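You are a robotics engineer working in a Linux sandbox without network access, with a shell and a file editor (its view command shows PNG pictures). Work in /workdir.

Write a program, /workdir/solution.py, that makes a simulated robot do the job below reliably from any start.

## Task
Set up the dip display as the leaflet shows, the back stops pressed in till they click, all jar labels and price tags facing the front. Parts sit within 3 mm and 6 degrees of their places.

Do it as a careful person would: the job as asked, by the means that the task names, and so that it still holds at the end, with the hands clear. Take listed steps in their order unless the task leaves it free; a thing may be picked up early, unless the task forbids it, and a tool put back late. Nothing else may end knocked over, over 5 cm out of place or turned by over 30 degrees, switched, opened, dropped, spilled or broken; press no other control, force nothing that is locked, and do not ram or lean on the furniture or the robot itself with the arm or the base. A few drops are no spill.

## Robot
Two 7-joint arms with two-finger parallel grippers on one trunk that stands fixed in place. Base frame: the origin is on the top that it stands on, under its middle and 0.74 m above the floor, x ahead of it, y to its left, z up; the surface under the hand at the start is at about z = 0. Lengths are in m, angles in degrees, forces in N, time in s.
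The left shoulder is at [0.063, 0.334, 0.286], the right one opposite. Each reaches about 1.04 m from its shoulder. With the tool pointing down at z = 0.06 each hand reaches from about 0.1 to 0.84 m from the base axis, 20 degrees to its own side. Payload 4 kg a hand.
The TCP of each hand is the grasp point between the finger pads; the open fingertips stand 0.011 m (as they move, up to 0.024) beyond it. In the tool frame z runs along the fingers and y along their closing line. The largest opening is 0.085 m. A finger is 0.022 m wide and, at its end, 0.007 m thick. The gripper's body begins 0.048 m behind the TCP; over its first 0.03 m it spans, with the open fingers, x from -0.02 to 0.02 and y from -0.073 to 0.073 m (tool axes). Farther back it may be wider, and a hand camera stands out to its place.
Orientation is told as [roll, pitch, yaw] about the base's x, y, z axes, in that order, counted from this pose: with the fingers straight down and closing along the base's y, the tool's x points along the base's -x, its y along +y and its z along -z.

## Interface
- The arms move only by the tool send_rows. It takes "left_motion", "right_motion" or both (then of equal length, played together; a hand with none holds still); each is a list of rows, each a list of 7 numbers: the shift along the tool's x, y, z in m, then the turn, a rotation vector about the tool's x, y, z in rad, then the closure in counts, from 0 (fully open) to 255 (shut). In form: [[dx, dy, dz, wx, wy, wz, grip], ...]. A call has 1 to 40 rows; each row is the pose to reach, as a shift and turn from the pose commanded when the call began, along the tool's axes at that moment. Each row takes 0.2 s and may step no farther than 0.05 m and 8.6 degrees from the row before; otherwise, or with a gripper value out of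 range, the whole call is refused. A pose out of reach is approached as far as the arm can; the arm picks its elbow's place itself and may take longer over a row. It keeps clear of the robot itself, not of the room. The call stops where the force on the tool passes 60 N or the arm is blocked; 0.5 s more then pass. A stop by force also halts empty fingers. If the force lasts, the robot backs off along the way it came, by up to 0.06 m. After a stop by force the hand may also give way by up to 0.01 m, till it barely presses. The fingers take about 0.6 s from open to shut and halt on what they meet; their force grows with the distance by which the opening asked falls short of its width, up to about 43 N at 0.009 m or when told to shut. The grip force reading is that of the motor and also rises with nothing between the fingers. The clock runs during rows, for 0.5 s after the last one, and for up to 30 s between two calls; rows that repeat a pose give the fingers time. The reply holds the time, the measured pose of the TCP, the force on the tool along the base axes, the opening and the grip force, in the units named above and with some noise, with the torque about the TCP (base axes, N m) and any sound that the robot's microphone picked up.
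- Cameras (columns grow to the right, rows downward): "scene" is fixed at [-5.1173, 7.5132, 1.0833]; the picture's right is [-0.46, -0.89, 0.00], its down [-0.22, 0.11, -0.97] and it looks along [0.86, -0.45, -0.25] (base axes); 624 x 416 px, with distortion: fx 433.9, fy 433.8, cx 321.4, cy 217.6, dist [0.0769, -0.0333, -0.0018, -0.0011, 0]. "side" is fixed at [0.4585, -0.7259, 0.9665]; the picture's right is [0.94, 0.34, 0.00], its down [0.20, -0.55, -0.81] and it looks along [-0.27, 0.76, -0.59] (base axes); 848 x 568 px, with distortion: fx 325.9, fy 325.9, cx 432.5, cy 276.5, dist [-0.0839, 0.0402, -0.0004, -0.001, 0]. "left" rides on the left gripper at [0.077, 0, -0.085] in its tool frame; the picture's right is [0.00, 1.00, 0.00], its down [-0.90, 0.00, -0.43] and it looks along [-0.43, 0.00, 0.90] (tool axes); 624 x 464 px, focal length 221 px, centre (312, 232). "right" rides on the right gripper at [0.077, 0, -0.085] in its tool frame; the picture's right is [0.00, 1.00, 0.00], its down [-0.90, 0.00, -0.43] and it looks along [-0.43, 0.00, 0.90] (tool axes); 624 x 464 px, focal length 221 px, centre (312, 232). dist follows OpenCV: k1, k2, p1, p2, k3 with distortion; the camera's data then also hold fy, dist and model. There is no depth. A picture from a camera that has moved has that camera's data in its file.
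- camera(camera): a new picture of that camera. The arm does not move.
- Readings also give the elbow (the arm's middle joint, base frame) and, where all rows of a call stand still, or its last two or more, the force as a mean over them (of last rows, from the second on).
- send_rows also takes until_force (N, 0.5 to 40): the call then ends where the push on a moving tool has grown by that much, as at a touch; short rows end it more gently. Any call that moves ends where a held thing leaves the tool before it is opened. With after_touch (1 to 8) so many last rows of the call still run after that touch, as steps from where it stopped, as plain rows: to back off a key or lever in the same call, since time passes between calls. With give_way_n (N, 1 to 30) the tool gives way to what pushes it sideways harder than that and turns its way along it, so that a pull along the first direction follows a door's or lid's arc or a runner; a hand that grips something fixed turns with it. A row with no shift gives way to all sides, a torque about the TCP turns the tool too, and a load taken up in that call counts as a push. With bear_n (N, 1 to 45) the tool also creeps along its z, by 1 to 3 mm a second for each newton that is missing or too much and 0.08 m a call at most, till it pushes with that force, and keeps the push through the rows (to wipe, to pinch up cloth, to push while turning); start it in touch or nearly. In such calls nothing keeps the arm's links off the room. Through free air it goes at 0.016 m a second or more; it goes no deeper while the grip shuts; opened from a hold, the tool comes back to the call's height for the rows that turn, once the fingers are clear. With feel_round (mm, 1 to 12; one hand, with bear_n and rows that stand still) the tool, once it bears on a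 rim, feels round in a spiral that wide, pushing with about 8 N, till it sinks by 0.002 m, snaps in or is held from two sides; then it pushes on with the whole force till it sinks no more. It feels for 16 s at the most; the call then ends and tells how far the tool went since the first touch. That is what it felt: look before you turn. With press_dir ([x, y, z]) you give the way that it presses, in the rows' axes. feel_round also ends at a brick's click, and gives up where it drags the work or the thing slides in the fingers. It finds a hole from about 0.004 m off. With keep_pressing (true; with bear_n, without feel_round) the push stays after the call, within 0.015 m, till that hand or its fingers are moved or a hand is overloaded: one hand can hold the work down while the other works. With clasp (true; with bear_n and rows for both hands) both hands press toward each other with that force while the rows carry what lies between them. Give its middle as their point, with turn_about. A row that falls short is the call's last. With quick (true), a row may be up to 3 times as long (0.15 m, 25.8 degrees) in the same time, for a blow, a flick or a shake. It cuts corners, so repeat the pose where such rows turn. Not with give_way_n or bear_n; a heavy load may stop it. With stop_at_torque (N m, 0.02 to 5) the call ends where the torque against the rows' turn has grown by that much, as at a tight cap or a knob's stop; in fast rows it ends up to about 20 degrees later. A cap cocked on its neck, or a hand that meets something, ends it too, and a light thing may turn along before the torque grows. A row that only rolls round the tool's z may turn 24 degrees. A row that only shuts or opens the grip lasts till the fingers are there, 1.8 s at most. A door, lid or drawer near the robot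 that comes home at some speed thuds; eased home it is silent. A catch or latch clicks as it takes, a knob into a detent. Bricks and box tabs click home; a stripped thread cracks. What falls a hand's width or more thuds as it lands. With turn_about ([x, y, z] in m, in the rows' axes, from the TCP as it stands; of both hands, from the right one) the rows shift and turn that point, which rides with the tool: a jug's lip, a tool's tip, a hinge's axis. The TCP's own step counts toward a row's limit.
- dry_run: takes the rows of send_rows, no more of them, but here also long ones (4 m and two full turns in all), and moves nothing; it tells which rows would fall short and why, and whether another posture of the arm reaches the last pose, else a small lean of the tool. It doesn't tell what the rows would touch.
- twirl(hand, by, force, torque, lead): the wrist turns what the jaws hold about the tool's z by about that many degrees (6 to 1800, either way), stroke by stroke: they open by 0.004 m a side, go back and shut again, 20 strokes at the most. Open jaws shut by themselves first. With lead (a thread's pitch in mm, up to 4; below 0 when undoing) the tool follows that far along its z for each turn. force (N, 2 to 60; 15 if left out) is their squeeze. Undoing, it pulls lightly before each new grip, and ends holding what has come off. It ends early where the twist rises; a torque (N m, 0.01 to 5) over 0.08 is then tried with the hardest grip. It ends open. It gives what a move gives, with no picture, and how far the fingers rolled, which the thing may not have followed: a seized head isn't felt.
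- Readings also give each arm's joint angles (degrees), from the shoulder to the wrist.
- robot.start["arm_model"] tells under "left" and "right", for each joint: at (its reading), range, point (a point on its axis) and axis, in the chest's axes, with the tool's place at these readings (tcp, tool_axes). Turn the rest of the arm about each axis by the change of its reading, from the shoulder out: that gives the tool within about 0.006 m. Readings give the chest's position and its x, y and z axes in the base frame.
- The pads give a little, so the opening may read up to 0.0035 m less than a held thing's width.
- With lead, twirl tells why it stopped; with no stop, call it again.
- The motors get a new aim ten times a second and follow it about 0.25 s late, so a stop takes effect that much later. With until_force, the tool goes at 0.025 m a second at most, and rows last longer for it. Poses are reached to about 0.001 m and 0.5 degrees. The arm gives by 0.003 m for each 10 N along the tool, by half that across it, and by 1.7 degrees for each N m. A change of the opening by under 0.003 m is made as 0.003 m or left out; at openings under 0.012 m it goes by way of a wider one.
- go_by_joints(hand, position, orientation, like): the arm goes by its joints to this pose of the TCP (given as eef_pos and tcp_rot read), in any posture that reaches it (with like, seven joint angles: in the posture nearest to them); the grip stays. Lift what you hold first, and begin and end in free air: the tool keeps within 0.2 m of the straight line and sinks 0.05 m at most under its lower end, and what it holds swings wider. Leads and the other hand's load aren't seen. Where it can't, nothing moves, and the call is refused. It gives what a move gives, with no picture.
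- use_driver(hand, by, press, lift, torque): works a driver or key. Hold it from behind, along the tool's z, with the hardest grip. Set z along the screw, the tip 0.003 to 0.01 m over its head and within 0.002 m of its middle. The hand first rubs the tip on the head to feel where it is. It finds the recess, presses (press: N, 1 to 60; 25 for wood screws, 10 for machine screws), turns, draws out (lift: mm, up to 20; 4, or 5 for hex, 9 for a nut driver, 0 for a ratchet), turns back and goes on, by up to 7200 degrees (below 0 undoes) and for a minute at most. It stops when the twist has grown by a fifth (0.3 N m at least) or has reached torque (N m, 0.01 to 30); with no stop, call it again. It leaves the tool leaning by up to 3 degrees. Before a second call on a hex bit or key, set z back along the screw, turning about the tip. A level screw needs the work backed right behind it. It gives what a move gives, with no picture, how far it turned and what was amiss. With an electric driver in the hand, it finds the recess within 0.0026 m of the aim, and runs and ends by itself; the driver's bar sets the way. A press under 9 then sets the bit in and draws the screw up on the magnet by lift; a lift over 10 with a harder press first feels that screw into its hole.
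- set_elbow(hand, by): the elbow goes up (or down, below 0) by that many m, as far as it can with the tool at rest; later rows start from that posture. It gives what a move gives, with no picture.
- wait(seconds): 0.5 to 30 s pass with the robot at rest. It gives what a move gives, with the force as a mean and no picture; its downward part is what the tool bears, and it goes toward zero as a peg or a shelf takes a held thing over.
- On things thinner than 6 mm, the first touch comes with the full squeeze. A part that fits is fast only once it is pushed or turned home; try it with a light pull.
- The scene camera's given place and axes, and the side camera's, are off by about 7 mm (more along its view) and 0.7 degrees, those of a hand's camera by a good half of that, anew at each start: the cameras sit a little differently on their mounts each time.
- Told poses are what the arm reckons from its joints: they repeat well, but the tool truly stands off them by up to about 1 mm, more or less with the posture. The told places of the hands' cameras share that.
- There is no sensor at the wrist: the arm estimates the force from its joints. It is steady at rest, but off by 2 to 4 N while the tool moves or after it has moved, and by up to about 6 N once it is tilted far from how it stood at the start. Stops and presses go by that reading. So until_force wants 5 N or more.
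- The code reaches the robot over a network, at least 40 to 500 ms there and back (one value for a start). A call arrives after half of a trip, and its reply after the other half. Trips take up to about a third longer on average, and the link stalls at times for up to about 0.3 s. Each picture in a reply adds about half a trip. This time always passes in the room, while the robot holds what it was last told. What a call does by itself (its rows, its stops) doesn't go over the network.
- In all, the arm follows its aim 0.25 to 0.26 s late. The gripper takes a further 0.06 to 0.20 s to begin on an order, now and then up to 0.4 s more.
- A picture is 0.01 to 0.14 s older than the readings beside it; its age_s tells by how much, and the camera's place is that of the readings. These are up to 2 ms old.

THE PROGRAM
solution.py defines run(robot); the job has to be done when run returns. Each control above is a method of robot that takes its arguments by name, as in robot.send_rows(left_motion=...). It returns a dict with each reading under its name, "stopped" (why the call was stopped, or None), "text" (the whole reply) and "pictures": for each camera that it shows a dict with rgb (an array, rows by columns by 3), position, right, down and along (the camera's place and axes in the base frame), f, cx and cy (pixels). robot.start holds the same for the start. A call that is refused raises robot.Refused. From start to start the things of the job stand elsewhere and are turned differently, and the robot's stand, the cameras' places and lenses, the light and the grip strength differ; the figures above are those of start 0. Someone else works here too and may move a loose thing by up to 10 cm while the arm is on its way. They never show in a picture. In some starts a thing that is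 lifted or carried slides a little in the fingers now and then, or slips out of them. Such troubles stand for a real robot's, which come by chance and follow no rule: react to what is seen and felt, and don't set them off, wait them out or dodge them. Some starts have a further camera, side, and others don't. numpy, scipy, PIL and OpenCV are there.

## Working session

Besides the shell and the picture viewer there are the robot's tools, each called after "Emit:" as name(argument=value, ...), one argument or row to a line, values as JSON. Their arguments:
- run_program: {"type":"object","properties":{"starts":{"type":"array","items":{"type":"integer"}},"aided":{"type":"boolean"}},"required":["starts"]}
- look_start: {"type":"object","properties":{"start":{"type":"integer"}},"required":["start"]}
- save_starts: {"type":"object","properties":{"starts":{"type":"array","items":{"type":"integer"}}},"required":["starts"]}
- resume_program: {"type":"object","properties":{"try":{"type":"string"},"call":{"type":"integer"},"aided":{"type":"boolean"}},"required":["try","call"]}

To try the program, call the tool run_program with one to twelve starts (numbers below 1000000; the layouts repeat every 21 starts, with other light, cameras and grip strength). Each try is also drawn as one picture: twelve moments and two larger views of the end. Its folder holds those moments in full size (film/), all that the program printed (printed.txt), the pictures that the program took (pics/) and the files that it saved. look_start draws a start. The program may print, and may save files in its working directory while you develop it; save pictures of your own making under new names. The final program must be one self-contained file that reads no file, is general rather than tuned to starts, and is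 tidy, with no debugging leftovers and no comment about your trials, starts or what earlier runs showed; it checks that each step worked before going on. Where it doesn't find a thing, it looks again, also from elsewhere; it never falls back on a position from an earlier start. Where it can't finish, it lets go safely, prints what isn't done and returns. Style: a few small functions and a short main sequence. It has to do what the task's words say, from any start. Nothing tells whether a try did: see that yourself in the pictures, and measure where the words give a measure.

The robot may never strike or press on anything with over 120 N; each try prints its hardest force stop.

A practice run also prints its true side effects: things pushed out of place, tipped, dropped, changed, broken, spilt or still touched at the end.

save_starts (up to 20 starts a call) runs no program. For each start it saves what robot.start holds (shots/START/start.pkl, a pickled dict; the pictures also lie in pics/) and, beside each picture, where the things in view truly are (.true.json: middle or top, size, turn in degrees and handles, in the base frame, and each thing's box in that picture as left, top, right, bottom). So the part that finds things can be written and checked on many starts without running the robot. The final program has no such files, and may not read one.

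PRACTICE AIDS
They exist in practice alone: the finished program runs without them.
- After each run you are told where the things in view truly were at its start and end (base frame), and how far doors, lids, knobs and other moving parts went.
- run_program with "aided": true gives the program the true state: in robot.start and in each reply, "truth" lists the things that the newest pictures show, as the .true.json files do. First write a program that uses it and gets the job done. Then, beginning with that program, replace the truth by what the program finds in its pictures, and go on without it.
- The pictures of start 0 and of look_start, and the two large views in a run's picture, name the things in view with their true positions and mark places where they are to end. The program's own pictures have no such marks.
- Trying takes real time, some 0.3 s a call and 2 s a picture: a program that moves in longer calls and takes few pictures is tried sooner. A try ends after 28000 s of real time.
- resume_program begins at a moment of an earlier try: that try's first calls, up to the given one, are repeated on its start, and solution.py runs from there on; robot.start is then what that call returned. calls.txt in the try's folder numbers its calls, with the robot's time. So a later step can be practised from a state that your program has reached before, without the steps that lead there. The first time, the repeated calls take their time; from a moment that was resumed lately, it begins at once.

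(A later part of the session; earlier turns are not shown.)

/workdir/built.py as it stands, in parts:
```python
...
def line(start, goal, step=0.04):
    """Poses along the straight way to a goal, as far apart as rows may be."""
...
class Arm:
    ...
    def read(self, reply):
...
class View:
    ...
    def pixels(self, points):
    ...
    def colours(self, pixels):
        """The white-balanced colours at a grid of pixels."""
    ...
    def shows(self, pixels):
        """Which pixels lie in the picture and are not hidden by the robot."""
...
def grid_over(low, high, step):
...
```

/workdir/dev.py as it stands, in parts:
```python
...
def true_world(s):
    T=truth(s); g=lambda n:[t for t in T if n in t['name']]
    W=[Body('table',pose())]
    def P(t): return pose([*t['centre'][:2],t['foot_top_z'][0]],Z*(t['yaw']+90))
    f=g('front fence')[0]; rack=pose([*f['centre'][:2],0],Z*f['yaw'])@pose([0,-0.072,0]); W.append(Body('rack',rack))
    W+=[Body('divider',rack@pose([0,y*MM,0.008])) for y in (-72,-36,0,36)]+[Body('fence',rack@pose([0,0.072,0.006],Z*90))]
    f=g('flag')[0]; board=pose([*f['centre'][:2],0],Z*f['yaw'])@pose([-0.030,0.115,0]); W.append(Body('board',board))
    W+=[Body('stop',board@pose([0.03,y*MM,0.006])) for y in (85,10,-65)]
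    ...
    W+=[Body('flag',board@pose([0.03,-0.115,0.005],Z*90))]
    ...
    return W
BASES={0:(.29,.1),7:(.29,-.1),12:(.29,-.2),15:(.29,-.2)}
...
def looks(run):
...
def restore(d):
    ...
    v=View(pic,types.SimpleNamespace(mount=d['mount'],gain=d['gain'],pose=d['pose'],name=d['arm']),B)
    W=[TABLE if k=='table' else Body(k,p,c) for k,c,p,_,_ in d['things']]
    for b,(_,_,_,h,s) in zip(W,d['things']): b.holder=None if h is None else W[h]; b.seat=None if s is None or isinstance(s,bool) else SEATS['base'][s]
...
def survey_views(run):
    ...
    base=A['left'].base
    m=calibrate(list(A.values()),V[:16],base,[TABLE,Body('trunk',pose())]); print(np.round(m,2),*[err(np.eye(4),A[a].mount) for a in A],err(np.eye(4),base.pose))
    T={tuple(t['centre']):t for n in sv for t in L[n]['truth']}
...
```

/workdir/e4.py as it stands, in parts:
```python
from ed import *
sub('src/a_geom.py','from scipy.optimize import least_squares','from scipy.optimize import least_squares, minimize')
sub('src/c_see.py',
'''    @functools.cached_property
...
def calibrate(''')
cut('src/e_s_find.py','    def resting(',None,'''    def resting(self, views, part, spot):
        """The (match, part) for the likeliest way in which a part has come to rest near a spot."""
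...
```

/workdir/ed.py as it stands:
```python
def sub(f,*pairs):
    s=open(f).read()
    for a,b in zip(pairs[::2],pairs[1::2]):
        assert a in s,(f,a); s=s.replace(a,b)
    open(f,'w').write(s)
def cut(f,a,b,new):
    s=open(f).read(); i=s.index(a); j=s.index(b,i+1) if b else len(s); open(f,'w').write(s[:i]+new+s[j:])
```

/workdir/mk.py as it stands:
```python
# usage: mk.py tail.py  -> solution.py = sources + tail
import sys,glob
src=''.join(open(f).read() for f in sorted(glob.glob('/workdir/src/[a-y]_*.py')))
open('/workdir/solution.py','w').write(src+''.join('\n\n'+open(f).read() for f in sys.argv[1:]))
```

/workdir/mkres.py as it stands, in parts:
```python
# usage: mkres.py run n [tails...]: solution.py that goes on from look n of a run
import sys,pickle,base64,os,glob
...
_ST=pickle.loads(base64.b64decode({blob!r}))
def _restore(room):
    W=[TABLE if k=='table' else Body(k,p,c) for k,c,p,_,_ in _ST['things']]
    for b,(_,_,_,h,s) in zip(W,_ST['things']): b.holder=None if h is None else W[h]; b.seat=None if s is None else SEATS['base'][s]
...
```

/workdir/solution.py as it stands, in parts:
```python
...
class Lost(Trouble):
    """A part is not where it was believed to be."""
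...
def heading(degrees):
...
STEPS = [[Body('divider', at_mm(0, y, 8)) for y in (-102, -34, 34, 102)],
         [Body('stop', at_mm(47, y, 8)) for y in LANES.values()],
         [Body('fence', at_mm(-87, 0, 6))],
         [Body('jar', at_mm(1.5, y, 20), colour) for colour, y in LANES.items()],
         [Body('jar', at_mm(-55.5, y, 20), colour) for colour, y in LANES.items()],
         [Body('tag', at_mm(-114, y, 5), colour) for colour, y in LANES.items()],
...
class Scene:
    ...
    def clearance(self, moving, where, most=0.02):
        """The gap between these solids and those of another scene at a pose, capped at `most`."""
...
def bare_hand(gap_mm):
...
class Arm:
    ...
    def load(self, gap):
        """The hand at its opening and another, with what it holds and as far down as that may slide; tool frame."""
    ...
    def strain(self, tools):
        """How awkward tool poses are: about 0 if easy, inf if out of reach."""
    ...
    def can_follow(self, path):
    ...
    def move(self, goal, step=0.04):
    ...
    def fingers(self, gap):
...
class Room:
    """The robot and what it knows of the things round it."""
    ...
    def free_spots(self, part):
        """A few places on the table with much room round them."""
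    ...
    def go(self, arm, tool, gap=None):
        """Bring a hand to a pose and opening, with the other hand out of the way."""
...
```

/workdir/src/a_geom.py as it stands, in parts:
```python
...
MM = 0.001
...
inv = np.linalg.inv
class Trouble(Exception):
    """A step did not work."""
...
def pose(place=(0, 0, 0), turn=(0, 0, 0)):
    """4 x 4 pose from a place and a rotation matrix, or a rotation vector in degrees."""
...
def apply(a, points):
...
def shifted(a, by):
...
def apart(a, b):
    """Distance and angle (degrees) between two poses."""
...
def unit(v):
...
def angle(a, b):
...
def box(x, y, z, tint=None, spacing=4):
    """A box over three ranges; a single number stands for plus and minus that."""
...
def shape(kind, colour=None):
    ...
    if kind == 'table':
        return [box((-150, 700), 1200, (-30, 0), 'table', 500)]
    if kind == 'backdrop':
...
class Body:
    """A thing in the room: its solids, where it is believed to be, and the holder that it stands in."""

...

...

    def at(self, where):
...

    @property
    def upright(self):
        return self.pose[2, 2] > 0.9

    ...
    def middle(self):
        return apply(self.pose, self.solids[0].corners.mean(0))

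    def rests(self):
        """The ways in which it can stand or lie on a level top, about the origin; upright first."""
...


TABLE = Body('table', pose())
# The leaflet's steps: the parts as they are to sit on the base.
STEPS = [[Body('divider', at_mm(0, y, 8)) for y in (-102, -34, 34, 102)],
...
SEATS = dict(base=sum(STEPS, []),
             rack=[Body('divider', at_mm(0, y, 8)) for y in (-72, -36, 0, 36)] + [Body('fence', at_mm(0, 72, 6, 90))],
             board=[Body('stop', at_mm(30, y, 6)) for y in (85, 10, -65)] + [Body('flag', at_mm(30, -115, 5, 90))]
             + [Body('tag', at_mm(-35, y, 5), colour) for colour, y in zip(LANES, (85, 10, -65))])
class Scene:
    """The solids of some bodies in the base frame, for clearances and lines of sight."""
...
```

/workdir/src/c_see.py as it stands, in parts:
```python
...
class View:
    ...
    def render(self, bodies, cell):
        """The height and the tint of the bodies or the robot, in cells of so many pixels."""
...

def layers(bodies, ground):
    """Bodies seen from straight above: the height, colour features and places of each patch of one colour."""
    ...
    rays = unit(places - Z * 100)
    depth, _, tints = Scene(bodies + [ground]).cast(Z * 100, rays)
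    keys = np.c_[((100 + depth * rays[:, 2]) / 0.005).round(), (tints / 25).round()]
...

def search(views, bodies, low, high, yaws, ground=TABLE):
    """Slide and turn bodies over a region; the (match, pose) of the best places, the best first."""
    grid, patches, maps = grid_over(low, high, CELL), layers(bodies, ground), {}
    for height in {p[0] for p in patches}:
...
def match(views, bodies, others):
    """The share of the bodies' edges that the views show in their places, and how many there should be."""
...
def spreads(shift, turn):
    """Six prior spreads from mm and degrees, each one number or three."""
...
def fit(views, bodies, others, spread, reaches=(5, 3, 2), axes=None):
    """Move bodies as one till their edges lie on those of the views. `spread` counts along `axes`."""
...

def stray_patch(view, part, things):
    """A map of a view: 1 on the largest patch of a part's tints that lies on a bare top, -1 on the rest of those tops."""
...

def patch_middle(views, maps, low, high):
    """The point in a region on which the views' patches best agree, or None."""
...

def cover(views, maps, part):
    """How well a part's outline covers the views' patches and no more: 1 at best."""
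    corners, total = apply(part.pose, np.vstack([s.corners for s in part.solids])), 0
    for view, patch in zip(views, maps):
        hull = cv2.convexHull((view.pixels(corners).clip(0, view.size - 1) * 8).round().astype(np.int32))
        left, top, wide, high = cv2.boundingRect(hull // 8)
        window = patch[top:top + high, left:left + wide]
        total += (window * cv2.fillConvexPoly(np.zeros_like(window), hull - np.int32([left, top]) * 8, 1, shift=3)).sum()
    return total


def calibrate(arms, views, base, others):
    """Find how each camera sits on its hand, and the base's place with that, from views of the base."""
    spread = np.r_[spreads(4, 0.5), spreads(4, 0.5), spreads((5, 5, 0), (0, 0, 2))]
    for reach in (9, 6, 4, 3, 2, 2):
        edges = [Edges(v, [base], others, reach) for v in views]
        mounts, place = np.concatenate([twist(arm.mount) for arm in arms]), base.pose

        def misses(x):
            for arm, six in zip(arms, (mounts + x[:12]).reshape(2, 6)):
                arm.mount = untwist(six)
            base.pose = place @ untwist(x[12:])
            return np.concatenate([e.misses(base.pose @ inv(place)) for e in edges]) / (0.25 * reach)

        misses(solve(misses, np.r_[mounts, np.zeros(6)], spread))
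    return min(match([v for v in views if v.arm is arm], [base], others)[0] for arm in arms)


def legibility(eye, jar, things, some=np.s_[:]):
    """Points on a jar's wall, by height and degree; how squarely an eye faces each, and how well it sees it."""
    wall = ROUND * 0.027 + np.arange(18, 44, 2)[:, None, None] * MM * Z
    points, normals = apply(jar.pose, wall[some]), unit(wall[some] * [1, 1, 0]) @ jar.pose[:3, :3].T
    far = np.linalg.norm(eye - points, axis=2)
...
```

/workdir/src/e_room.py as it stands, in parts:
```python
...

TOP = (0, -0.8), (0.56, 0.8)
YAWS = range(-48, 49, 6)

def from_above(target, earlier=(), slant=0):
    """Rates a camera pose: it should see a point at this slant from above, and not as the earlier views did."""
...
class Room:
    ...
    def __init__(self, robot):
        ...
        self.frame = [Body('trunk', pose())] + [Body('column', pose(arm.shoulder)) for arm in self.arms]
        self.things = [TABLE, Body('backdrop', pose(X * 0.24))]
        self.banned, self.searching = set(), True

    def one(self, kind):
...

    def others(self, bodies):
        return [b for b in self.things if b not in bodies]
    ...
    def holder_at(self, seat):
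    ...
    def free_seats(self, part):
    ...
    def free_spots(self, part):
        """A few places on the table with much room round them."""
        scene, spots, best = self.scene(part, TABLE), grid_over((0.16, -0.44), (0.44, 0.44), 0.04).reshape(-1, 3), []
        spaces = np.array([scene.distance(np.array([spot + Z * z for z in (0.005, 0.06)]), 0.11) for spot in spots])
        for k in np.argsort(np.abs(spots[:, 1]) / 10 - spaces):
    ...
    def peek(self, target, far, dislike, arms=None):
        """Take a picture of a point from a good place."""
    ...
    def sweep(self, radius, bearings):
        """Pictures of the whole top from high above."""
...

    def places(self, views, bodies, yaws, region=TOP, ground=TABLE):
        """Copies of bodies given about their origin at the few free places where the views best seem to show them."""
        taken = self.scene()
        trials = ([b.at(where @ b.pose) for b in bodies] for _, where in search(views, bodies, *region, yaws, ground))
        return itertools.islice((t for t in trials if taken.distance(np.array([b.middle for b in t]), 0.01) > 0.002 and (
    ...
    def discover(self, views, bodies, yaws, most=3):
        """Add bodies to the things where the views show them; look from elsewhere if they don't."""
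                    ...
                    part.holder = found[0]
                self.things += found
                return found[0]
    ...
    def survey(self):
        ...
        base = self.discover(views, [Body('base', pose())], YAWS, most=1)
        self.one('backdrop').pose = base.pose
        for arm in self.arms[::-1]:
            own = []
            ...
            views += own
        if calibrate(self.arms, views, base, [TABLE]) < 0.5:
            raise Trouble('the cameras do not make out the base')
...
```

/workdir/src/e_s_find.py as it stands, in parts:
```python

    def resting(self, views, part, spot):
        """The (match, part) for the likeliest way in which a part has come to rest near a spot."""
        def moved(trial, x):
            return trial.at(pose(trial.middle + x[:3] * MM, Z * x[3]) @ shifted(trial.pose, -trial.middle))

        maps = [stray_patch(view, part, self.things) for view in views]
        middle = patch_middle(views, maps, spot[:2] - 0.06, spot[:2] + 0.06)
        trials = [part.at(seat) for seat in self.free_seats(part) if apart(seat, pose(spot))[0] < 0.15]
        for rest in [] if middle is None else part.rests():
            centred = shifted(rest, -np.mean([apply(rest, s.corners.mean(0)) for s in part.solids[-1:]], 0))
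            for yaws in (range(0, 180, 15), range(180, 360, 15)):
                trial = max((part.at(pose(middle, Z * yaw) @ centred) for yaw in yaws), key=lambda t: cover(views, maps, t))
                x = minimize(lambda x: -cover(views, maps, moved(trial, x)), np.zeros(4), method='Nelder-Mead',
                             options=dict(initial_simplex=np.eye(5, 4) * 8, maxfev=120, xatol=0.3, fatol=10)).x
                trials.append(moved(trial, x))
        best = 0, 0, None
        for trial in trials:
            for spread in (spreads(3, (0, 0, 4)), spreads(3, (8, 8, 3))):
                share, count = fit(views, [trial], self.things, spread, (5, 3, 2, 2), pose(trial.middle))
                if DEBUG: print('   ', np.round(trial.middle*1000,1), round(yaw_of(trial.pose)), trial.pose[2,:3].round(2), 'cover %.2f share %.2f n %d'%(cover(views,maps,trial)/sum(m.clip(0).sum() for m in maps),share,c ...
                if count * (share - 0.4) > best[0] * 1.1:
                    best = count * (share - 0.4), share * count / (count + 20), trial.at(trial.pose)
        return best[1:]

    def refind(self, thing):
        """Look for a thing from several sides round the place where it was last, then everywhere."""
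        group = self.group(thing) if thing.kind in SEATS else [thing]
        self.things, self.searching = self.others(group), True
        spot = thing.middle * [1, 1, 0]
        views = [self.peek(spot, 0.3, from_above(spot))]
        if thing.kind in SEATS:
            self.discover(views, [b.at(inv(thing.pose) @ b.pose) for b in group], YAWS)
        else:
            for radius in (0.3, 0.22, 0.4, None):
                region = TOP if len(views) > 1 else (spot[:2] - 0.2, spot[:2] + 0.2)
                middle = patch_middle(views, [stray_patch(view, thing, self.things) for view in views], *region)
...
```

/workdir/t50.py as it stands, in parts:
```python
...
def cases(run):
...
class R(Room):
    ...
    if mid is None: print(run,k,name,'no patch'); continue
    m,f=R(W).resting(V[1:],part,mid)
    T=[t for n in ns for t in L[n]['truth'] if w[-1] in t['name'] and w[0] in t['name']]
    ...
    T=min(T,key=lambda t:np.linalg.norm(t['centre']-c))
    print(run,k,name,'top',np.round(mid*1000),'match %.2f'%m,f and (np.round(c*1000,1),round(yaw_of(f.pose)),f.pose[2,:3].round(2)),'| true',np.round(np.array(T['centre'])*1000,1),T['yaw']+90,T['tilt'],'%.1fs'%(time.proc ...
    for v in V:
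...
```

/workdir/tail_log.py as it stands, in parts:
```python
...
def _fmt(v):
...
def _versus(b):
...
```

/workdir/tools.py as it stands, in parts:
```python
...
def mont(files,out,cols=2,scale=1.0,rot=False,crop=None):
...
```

View /workdir/m1.png

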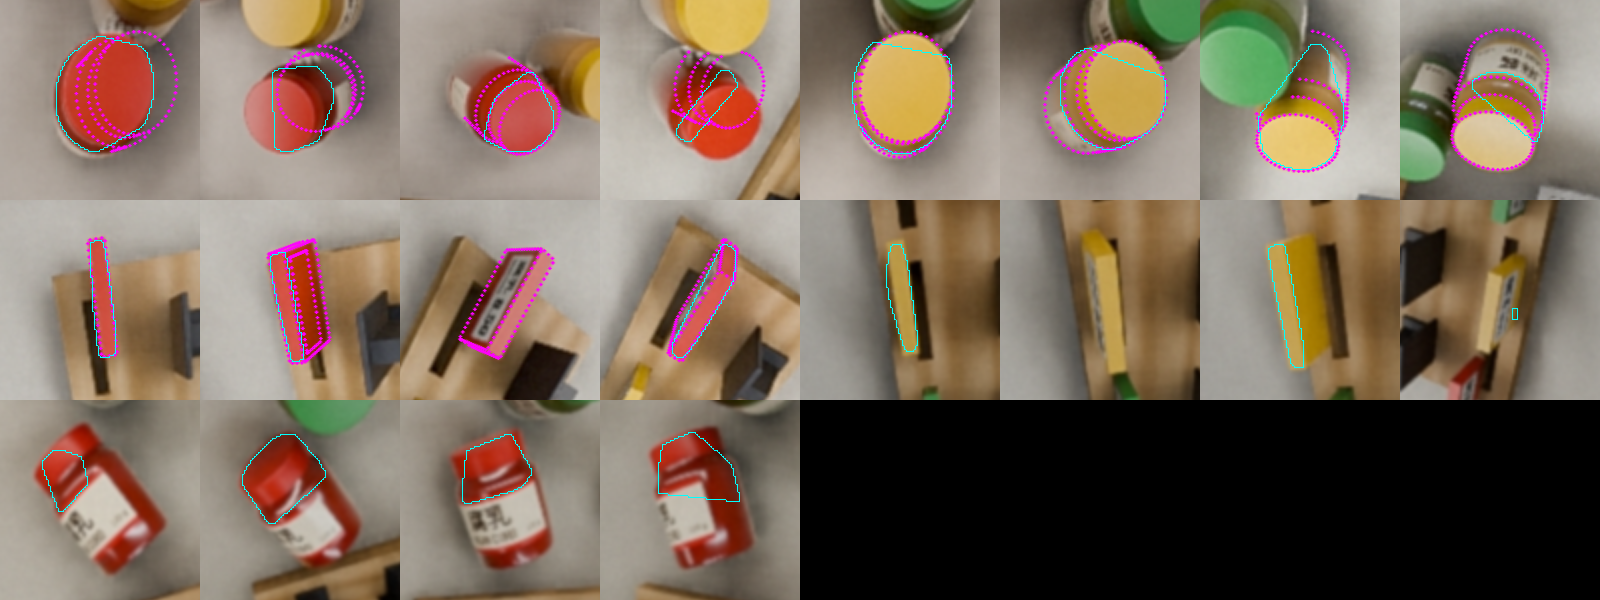

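```bash
cd /workdir && cat > e5.py <<'EOF'
from ed import *
cut('src/c_see.py','def stray_patch(','def patch_middle(','''def hues(rgb):
    """The hue in degrees, which neither shade nor gloss changes, and the saturation."""
    hsv = cv2.cvtColor(np.float32(rgb).reshape(1, -1, 3), cv2.COLOR_RGB2HSV).reshape(np.shape(rgb))
    return hsv[..., 0], hsv[..., 1]


def stray_patch(view, part, things):
    """A map of a view: 1 on the largest patch of a part's hues that lies on a bare top, -1 on the rest of those tops."""
    def unlike(colours):
        hue, saturation = hues(colours)
        wanted = hues([s.tint for s in part.solids[:1 + (part.kind == 'jar')]])[0]
        return np.where(saturation > 0.27, np.abs((hue[..., None] - wanted + 180) % 360 - 180).min(-1), 60)

    heights, tints = view.render(things, 2)
    contrast = cv2.erode(unlike(np.nan_to_num(tints)) * (np.abs(heights) < 0.021), np.ones((3, 3)))
    contrast = cv2.resize(contrast, None, fx=2, fy=2, interpolation=cv2.INTER_NEAREST).clip(0, 50)
    stray = (unlike(view.rgb * view.arm.gain) < contrast / 2).astype(np.uint8)
    stray = cv2.morphologyEx(stray, cv2.MORPH_OPEN, np.ones((3, 3)))
    patches = cv2.connectedComponents(cv2.dilate(stray, np.ones((9, 9))))[1] * stray
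    out = np.where(contrast > 5, -1, 0).astype(np.float32)
    if stray.any():
        largest = patches == np.bincount(patches[stray > 0]).argmax()
        cv2.fillConvexPoly(out, cv2.convexHull(cv2.findNonZero(largest.astype(np.uint8))), 1)
    return out


''')
EOF
python e5.py; OMP_NUM_THREADS=1 python t50.py 024_start44,024_start49
```

```text
024_start44 0 red jar top [ 329. -160.   30.] match 0.88 (array([ 329.4, -156.6,   36. ]), 11, array([-0.,  0.,  1.])) | true [ 329. -157.   37.] -41.0 0 2.2s
024_start44 1 yellow jar top [464. -45.  30.] match 0.70 (array([454. , -43.9,  36.1]), 7, array([-0.03, -0.02,  1.  ])) | true [455. -43.  37.] -17.0 0 2.1s
024_start44 2 red tag top [195. -14.  30.] match 0.67 (array([195.5, -13.3,  38.9]), -22, array([-0., -0.,  1.])) | true [195. -13.  39.] -22.0 0 4.1s
024_start44 3 yellow tag top [ 392. -352.   65.] match 0.00 None | true [145. -93.  39.] -21.0 0 0.8s
024_start49 0 red jar top [ 347. -367.   30.] match 0.54 (array([ 343.4, -366.6,   27.1]), 138, array([-1.  ,  0.02, -0.01])) | true [ 344. -366.   27.] 21.0 90 2.0s
```

View /workdir/m1.png

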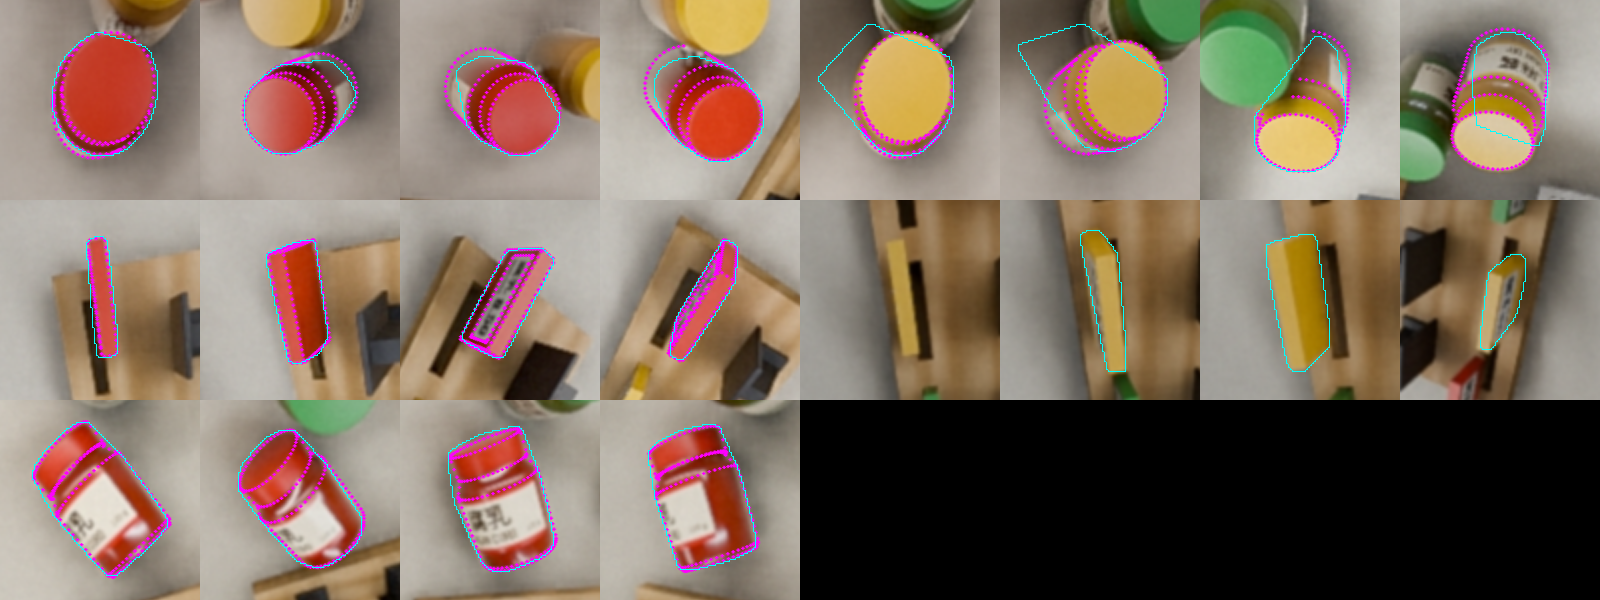

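```bash
cd /workdir && cat > t51.py <<'EOF'
from dev import *
exec(open('t50.py').read().split('class R')[0].split('built.DEBUG')[1].split('\n',1)[1])
L,C=cases('024_start44'); ims=[]
for k in (1,3):
    name,ns=C[k]; v,W,_=restore(L[ns[0]]); w=name.split(); part=Body(w[-1],pose(),w[0])
    im=(v.rgb*v.arm.gain).clip(0,255); h,s=hues(im); M=stray_patch(v,part,W)
    a=im[...,::-1].astype('u1').copy(); cv2.drawContours(a,cv2.findContours((M>0).astype('u1'),0,1)[0],-1,(255,255,0),1); a[M==0]//=2
    b=cv2.applyColorMap((s*400).clip(0,255).astype('u1'),cv2.COLORMAP_JET)
    ims+=[a,b]
mont(ims,'m1.png',2)
EOF
OMP_NUM_THREADS=1 python t51.py
```

```text
(no output)
```

View /workdir/m1.png

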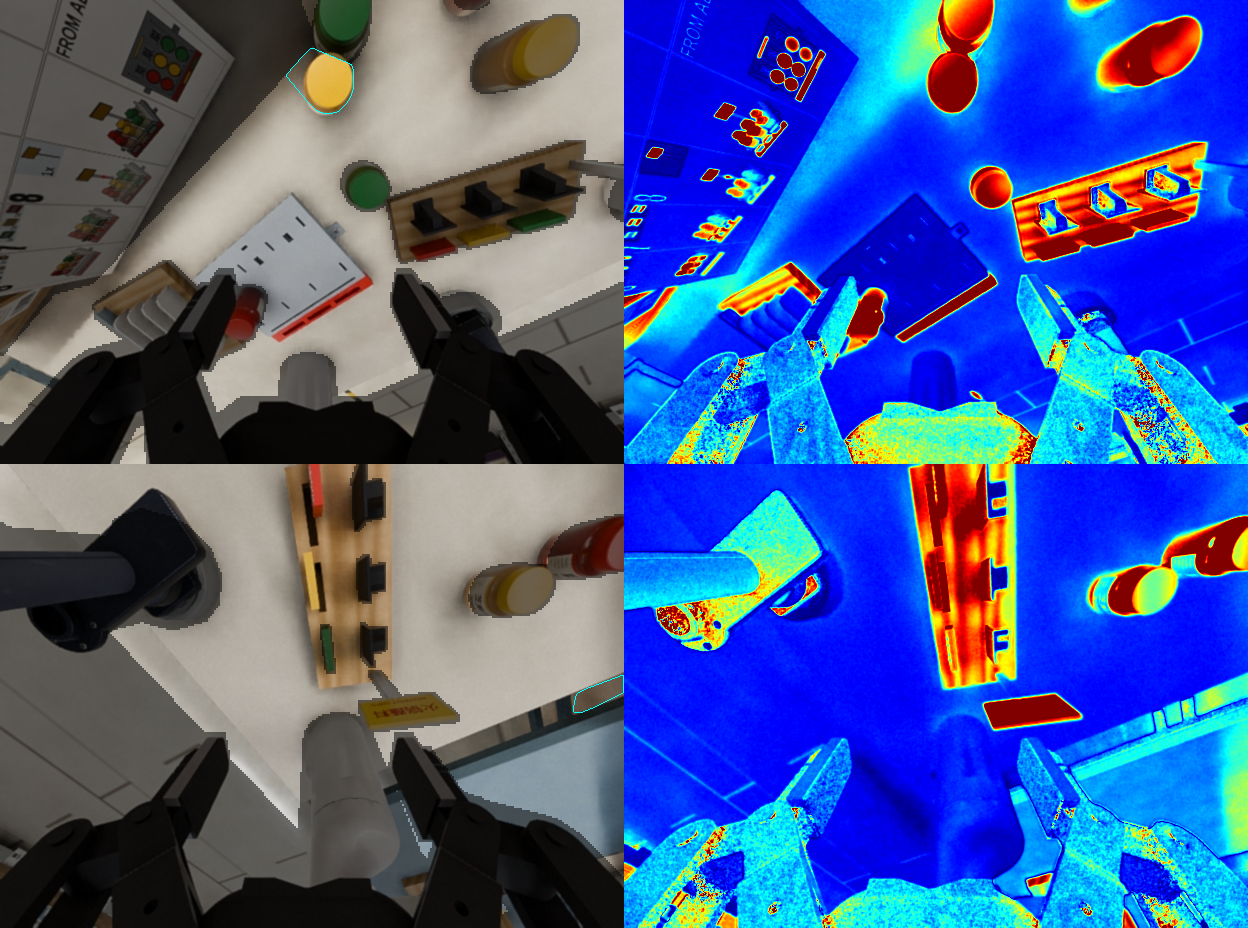

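```bash
cd /workdir && cat > t52.py <<'EOF'
from dev import *
ims=[]
for run in ('024_start44','024_start49','023_start22','023_start26'):
    L=looks(run); ns=[n for n in L if L[n]['who']=='sweep'][:6]; last=L[list(L)[20]]
    base=[p for k,c,p,_,_ in last['things'] if k=='base'][0]
    G=grid_over((-0.5,-0.8),(0.4,0.8),0.002)[::-1,::-1]; P=apply(base,G); acc=np.zeros((*G.shape[:2],3)); w=np.zeros(G.shape[:2])
    for n in ns:
        v,_,_=restore(L[n]); v.arm.gain=np.float32([L[m]['gain'] for m in L if L[m]['arm']==L[n]['arm']][-1]); u=v.pixels(P); k=v.shows(u)*unit(v.pose[:3,3]-P)[...,2]**8
        acc+=k[...,None]*v.colours(u); w+=k
    im=(acc/w[...,None].clip(1e-9)).clip(0,255).astype('u1')[...,::-1].copy()
    for y in (-.6,.6): cv2.line(im,(int((0.8-y)/0.002),0),(int((0.8-y)/0.002),30),(0,0,255),1)
    for x in (-.3,0,.2): cv2.line(im,(0,int((0.4-x)/0.002)),(40,int((0.4-x)/0.002)),(0,0,255),1)
    ims.append(im); print(run,base[:3,3].round(3))
mont(ims,'m1.png',2,0.9)
EOF
OMP_NUM_THREADS=1 python t52.py
```

```text
024_start44 [0.29 0.2  0.  ]
024_start49 [ 0.29 -0.1  -0.  ]
023_start22 [ 0.24  -0.251  0.   ]
023_start26 [0.241 0.251 0.   ]
```

View /workdir/m1.png

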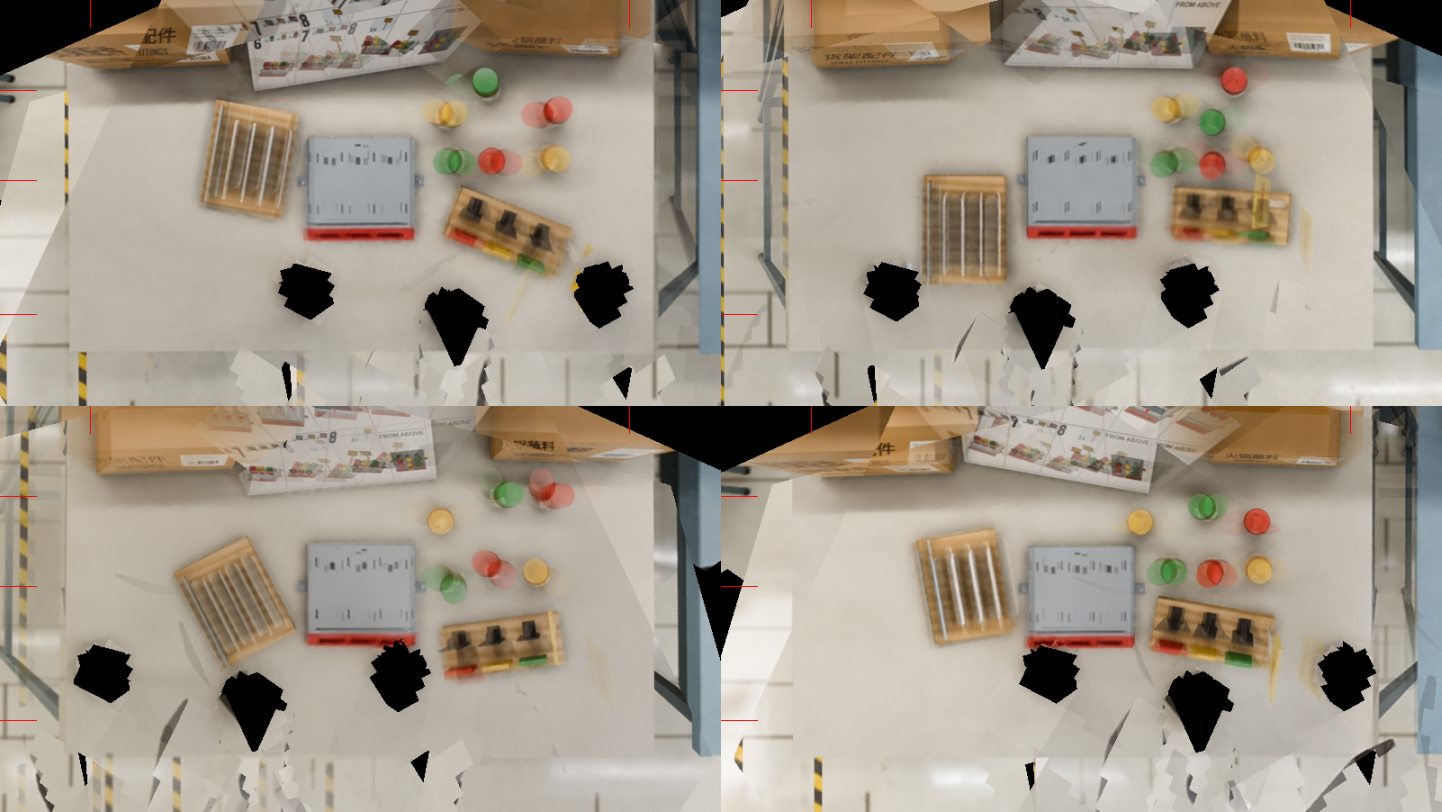

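```bash
cd /workdir && cat > e6.py <<'EOF'
from ed import *
sub('src/a_geom.py',
"[box((-150, 700), 1200, (-30, 0), 'table', 500)]","[box((-380, 460), 645, (-30, 0), 'table', 500)]",
"TABLE = Body('table', pose())\n","",
'''    @property
    def upright(self):''','''    def moved(self, shift, turn):
        """A copy of it, shifted and turned about its middle."""
        return self.at(pose(self.middle + shift, turn) @ shifted(self.pose, -self.middle))

    @property
    def upright(self):''',
'''        return apply(self.pose, self.solids[0].corners.mean(0))
''','''        corners = np.vstack([solid.corners for solid in self.solids])
        return apply(self.pose, (corners.min(0) + corners.max(0)) / 2)
''')
sub('src/c_see.py',
'def layers(bodies, ground):','def layers(bodies):',
'Scene(bodies + [ground])',"Scene(bodies + [Body('table', pose())])",
'yaws, ground=TABLE):','yaws):','layers(bodies, ground), {}','layers(bodies), {}',
'saturation > 0.27','saturation > 0.33')
sub('src/e_room.py',
'TOP = (0, -0.8), (0.56, 0.8)\n','',
"        self.things = [TABLE, Body('backdrop', pose(X * 0.24))]\n",
"        self.things = self.furniture = [Body('table', pose(X * 0.24)), Body('backdrop', pose(X * 0.24))]\n",
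'''    def others(self, bodies):''','''    def region(self, margin):
        """The low and the high corner of the table's free top, less a margin."""
        corners = apply(self.one('table').pose, [(-0.3, -0.645, 0), (0.32, 0.645, 0)])[:, :2]
        return corners[0] + margin, corners[1] - margin

    def others(self, bodies):''',
'''        scene, spots, best = self.scene(part, TABLE), grid_over((0.16, -0.44), (0.44, 0.44), 0.04).reshape(-1, 3), []
''','''        low, high = self.region(0.1)
        spots = grid_over(np.maximum(low, (0.16, -0.44)), np.minimum(high, 0.44), 0.04).reshape(-1, 3)
        scene, best = self.scene(part, self.one('table')), []
''',
'''    def places(self, views, bodies, yaws, region=TOP, ground=TABLE):''','''    def places(self, views, bodies, yaws):''',
'search(views, bodies, *region, yaws, ground))','search(views, bodies, *self.region(0), yaws))',
'self.things += found','self.things = self.things + found',
'''        self.one('backdrop').pose = base.pose
        for arm in self.arms[::-1]:''','''        self.one('table').pose = self.one('backdrop').pose = base.pose
        for arm in self.arms[::-1]:''',
"calibrate(self.arms, views, base, [TABLE])","calibrate(self.arms, views, base, [self.one('table')])",
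'''        self.one('backdrop').pose = base.pose
        for holder''','''        self.one('table').pose = self.one('backdrop').pose = base.pose
        for holder''',
'self.things = self.furniture = [','self.things = [','self.things = self.things + found','self.things += found')
cut('src/c_see.py','def cover(','def calibrate(','''def cover(views, maps, part):
    """The sum of the views' maps within the outline of a part."""
    corners, total = apply(part.pose, np.vstack([s.corners for s in part.solids])), 0
    for view, patch in zip(views, maps):
        hull = cv2.convexHull((view.pixels(corners).clip(0, view.size - 1) * 8).round().astype(np.int32))
        left, top, wide, high = cv2.boundingRect(hull // 8)
        window = patch[top:top + high, left:left + wide]
        total += (window * cv2.fillConvexPoly(np.zeros_like(window), hull - np.int32([left, top]) * 8, 1, shift=3)).sum()
    return total


def outlines(views, maps, part, middle):
    """Copies of a part near a point, in each way that it can rest, placed so that their outlines fit the maps."""
    for rest, yaws in itertools.product(part.rests(), (range(0, 180, 15), range(180, 360, 15))):
        lying = part.at(rest)
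        rough = max((lying.moved(middle - lying.middle, Z * yaw) for yaw in yaws), key=lambda t: cover(views, maps, t))
        x = minimize(lambda x: -cover(views, maps, rough.moved(x[:3] * MM, Z * x[3])), np.zeros(4), method='Nelder-Mead',
                     options=dict(initial_simplex=np.eye(5, 4) * 8, maxfev=120, xatol=0.3, fatol=10)).x
        yield rough.moved(x[:3] * MM, Z * x[3])


def fit_resting(views, part, others):
    """Fit a level part to the views; it stays level unless they show it leaning. Its share of edges, and their count."""
    up = part.pose[2, :3]
    found = fit(views, [part], others, spreads(3, (8, 8, 4)), (7, 4, 2), pose(part.middle))
    if angle(up, part.pose[2, :3]) < 6:
        part.pose = part.moved(0, np.degrees(np.cross(part.pose[:3, :3] @ up, Z))).pose
        found = fit(views, [part], others, spreads(2, (0, 0, 2)), (3, 2), pose(part.middle))
    return found


''')
open('src/e_s_find.py','w').write('''
    def resting(self, views, part, spot):
        """The part as it has most likely come to rest near a spot, or None."""
        maps = [stray_patch(view, part, self.things) for view in views]
        middle = patch_middle(views, maps, spot[:2] - 0.06, spot[:2] + 0.06)
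        trials = [part.at(seat) for seat in self.free_seats(part) if apart(seat, pose(spot))[0] < 0.15]
        best = 10, None
        for trial in trials + ([] if middle is None else list(outlines(views, maps, part, middle))):
            share, count = fit_resting(views, trial, self.things)
            best = max(best, (count * (share - 0.35), trial), key=lambda option: option[0])
        return best[1]

    def refind(self, thing):
        """Look for a thing from several sides round the place where it was last, then everywhere."""
        group = self.group(thing) if thing.kind in SEATS else [thing]
        self.things, self.searching = self.others(group), True
        spot = thing.middle * [1, 1, 0]
        views = [self.peek(spot, 0.3, from_above(spot))]
        if thing.kind in SEATS:
            self.discover(views, [b.at(inv(thing.pose) @ b.pose) for b in group], YAWS)
        else:
            for radius in (0.3, 0.22, 0.4, None):
                middle = patch_middle(views, [stray_patch(view, thing, self.things) for view in views], *self.region(0))
                aim, close = spot if middle is None else middle, []
                for _ in range(3):
                    close.append(self.peek(aim, 0.26, from_above(aim, close, 30)))
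                if found := self.resting(close, thing, aim):
                    break
                if not radius:
                    raise Trouble(f'cannot find the {thing}')
                views = self.sweep(radius, (-35, 15, 65))
            found.holder = self.holder_at(found.pose) if found.kind != 'jar' and found.upright else None
            self.things.append(found)
        self.searching = False
''')
sub('dev.py',"W=[TABLE if k=='table' else Body(k,p,c) for k,c,p,_,_ in d['things']]","W=[Body(k,p,c) for k,c,p,_,_ in d['things']]; W[0].pose=W[1].pose",
"[TABLE,Body('trunk',pose())]","[Body('table',base.pose),Body('trunk',pose())]","W=[Body('table',pose())]","W=[Body('table',pose([*BASES[s%21],0]))]")
sub('mkres.py',"W=[TABLE if k=='table' else Body(k,p,c) for k,c,p,_,_ in _ST['things']]","W=[Body(k,p,c) for k,c,p,_,_ in _ST['things']]; W[0].pose=W[1].pose")
sub('t50.py',"m,f=R(W).resting(V[1:],part,mid)","f=R(W).resting(V[1:],part,mid); m=match(V[1:],[f],W) if f else (0,0)","'match %.2f'%m","'match %.2f %d'%m")
EOF
python e6.py; grep -n "TABLE\|\.middle" src/*.py | cut -c1-170; OMP_NUM_THREADS=1 python t50.py 024_start44,024_start49
```

```text
src/a_geom.py:249:        return self.at(pose(self.middle + shift, turn) @ shifted(self.pose, -self.middle))
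src/c_see.py:277:        rough = max((lying.moved(middle - lying.middle, Z * yaw) for yaw in yaws), key=lambda t: cover(views, maps, t))
src/c_see.py:286:    found = fit(views, [part], others, spreads(3, (8, 8, 4)), (7, 4, 2), pose(part.middle))
src/c_see.py:289:        found = fit(views, [part], others, spreads(2, (0, 0, 2)), (3, 2), pose(part.middle))
src/e_room.py:99:        return itertools.islice((t for t in trials if taken.distance(np.array([b.middle for b in t]), 0.01) > 0.002 and (
src/e_s_find.py:17:        spot = thing.middle * [1, 1, 0]
src/f_work.py:17:    share, count = fit([view], group, room.others(group), spreads((2, 2, 0.5), turn), (7, 4, 2, 2), pose(group[0].middle))
src/f_work.py:27:    share, count = fit([view], [seen], room.others([part]), spread, (9, 6, 3, 2), pose(part.middle))
src/f_work.py:146:    tools = [shifted(arm.pose, spot + Z * 0.12 - arm.held.middle) for spot in room.free_spots(arm.held)]
src/f_work.py:149:        arm.probe(shifted(arm.pose, -Z * arm.held.middle[2]), 8)
src/f_work.py:272:    view = room.peek(base.middle, 0.3, from_above(base.middle))
024_start44 0 red jar top [ 329. -160.   30.] match 0.96 226 (array([ 329.4, -156.6,   36. ]), 15, array([ 0., -0.,  1.])) | true [ 329. -157.   37.] -41.0 0 1.8s
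024_start44 1 yellow jar top [456. -45.  30.] match 0.70 160 (array([454.9, -43. ,  36.2]), -178, array([0., 0., 1.])) | true [455. -43.  37.] -17.0 0 1.5s
024_start44 2 red tag top [195. -14.  30.] match 0.70 435 (array([195.5, -13.3,  38.9]), -22, array([-0., -0.,  1.])) | true [195. -13.  39.] -22.0 0 2.8s
024_start44 3 yellow tag top [144. -92.  30.] match 0.72 368 (array([145.2, -93.8,  38.3]), -21, array([-0., -0.,  1.])) | true [145. -93.  39.] -21.0 0 3.0s
024_start49 0 red jar top [ 347. -367.   30.] match 0.63 200 (array([ 343.1, -366.1,   27.1]), 113, array([-0.95,  0.31, -0.01])) | true [ 344. -366.   27.] 21.0 90 1.4s
```

```bash
cd /workdir && cat > tail_drop.py <<'EOF'
STEPS[:] = [STEPS[3], STEPS[5]]
_pick0=pick; _dropped=set(); _rng=np.random.default_rng()
def pick(room,arm,part,grasp):
    _pick0(room,arm,part,grasp)
    if str(part) in _dropped or part.colour=='green' and part.kind=='jar': return
    _dropped.add(str(part))
    a=_rng.uniform(0,360); sc=room.scene(part); load=arm.load(0.085)
    arm.move(shifted(arm.pose,Z*0.03))
    if part.kind=='jar':
        room.go(arm,shifted(arm.pose,room.free_spots(part)[0]+Z*0.11-part.middle))
        opts=[pose(arm.pose[:3,3]-Z*0.07,pose(turn=heading(a+d)*t)[:3,:3]@arm.pose[:3,:3]) for t in (60,50) for d in range(0,360,30)]
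    else:
        opts=[pose(arm.pose[:3,3]+heading(a)*0.01,pose(turn=heading(a+d)*35)[:3,:3]@arm.pose[:3,:3]) for d in range(0,360,30)]
    hand=bare_hand(80)
    arm.move(next((p for p in opts if arm.strain(p)<1 and sc.clearance(hand,p,0.02)>0.005 and arm.can_follow(line(arm.pose,p))),arm.pose))
    print('INJECT drop',part)
    arm.held=None; arm.fingers(arm.width+0.02)
    raise Lost(part,'was dropped on purpose')
_refind0=Room.refind
def _refind1(room,thing):
    _refind0(room,thing); print('   FOUND',_fmt(room.things[-1]),_versus(room.things[-1]))
Room.refind=_refind1
EOF
python mk.py tail_drop.py tail_log.py && python -c "import ast;ast.parse(open('solution.py').read())"
```

```text
(no output)
```

Emit:
run_program(
  starts=[44,49],
  aided=true,
)

```text
start 44: the program ran to its end; ended at 837 s after 597 calls; force stops 0; side effects: none; picture: runs/025_start44/film.png
truly, at the start (base frame, m): lane divider middle [0.347, 0.484, 0.034], turned -100.0 degrees; lane divider middle [0.341, 0.448, 0.034], turned -100.0 degrees; lane divider middle [0.335, 0.413, 0.034], turned -100.0 degrees; lane divider middle [0.328, 0.377, 0.034], turned -100.0 degrees; front fence middle [0.353, 0.519, 0.023], turned -10.0 degrees; red price tag middle [0.178, -0.034, 0.026], turned -111.0 degrees; red bean curd jar middle [0.335, -0.095, 0.037], turned -130.0 degrees; red bean curd jar middle [0.432, -0.223, 0.037], turned -30.0 degrees; yellow price tag middle [0.151, -0.104, 0.026], turned -111.0 degrees; yellow sesame dip jar middle [0.339, -0.218, 0.037], turned -75.0 degrees; yellow sesame dip jar middle [0.43, 0.008, 0.037], turned -107.0 degrees; green price tag middle [0.124, -0.173, 0.026], turned -111.0 degrees; green chive dip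 jar middle [0.335, -0.01, 0.037], turned -35.0 degrees; green chive dip jar middle [0.485, -0.085, 0.037], turned -147.0 degrees; offer flag middle [0.166, -0.245, 0.083], turned -21.0 degrees; back stop middle [0.239, -0.057, 0.037], turned -111.0 degrees
truly, at the end (base frame, m): lane divider middle [0.347, 0.484, 0.034], turned -100.0 degrees; lane divider middle [0.341, 0.448, 0.034], turned -100.0 degrees; lane divider middle [0.335, 0.413, 0.034], turned -100.0 degrees; lane divider middle [0.328, 0.377, 0.034], turned -100.0 degrees; front fence middle [0.353, 0.519, 0.023], turned -10.0 degrees; red price tag middle [0.176, 0.268, 0.026], turned -90.0 degrees; red bean curd jar middle [0.293, 0.267, 0.057], turned -90.0 degrees; red bean curd jar middle [0.432, -0.223, 0.037], turned -30.0 degrees; yellow price tag middle [0.176, 0.2, 0.026], turned -90.0 degrees; yellow sesame dip jar middle [0.293, 0.2, 0.057], turned -90.0 degrees; yellow sesame dip jar middle [0.375, -0.058, 0.027], turned -55.0 degrees; green price tag middle [-0.007, -0.26, 0.005], turned 22.0 degrees; green chive dip jar middle [0.292, 0.131, 0.057], turned -92.0 degrees; green chive dip jar middle [0.485, -0.085, 0.037], turned -147.0 degrees; offer flag middle [0.166, -0.244, 0.083], turned -21.0 degrees; back stop middle [0.239, -0.057, 0.037], turned -111.0 degrees
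the left hand finds no way
the fingers missed the yellow jar
the yellow jar has been moved
the yellow jar was dropped on purpose
the red tag was dropped on purpose
the yellow tag was dropped on purpose
the green tag was dropped on purpose
no hand can bring the green tag to its place
no hand can bring the green tag to its place
no hand can bring the green tag to its place
no hand can bring the green tag to its place
n

start 49: the program ran to its end; ended at 1435 s after 685 calls; force stops 1, the hardest at 60 N; side effects: none; picture: runs/025_start49/film.png
truly, at the start (base frame, m): lane divider middle [0.186, 0.193, 0.034], turned -90.0 degrees; lane divider middle [0.186, 0.157, 0.034], turned -90.0 degrees; lane divider middle [0.186, 0.121, 0.034], turned -90.0 degrees; lane divider middle [0.186, 0.085, 0.034], turned -90.0 degrees; front fence middle [0.186, 0.229, 0.023], turned 0.0 degrees; red price tag middle [0.185, -0.346, 0.026], turned -94.0 degrees; red bean curd jar middle [0.335, -0.395, 0.037], turned -130.0 degrees; red bean curd jar middle [0.501, -0.439, 0.037], turned -10.0 degrees; yellow price tag middle [0.179, -0.421, 0.026], turned -94.0 degrees; yellow sesame dip jar middle [0.345, -0.492, 0.037], turned -63.0 degrees; yellow sesame dip jar middle [0.445, -0.303, 0.037], turned -115.0 degrees; green price tag middle [0.174, -0.496, 0.026], turned -94.0 degrees; green chive dip jar middle [0.337, -0.3, 0.037], turned -25.0 degrees; green chive dip jar middle [0.42, -0.395, 0.037], turned -130.0 degrees; offer flag middle [0.236, -0.551, 0.083], turned -4.0 degrees; back stop middle [0.249, -0.351, 0.037], turned -94.0 degrees
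truly, at the end (base frame, m): lane divider middle [0.186, 0.193, 0.034], turned -90.0 degrees; lane divider middle [0.186, 0.157, 0.034], turned -90.0 degrees; lane divider middle [0.186, 0.121, 0.034], turned -90.0 degrees; lane divider middle [0.186, 0.085, 0.034], turned -90.0 degrees; front fence middle [0.186, 0.229, 0.023], turned 0.0 degrees; red price tag middle [0.168, -0.376, 0.023], turned -125.0 degrees; red bean curd jar middle [0.291, -0.032, 0.057], turned -90.0 degrees; red bean curd jar middle [0.501, -0.439, 0.037], turned -10.0 degrees; yellow price tag middle [0.3, -0.38, 0.014], turned -175.0 degrees; yellow sesame dip jar middle [0.345, -0.492, 0.037], turned -63.0 degrees; yellow sesame dip jar middle [0.291, -0.1, 0.057], turned -87.0 degrees; green price tag middle [0.122, -0.416, 0.005], turned 127.0 degrees; green chive dip jar middle [0.291, -0.168, 0.057], turned -90.0 degrees; green chive dip jar middle [0.42, -0.395, 0.037], turned -130.0 degrees; offer flag middle [0.237, -0.551, 0.083], turned -4.0 degrees; back stop middle [0.315, -0.291, 0.018], turned 80.0 degrees
the right hand finds no way
the fingers missed the red jar
the red jar has been moved
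the right hand finds no way
the green tag was dropped on purpose
the left hand did not get through: out of reach
the left hand did not get through: out of reach
the yellow tag was dropped on purpose
the red tag was dropped on purpose
the right hand did not get through: out of reach
the right hand did not get through: out of reach
th
```

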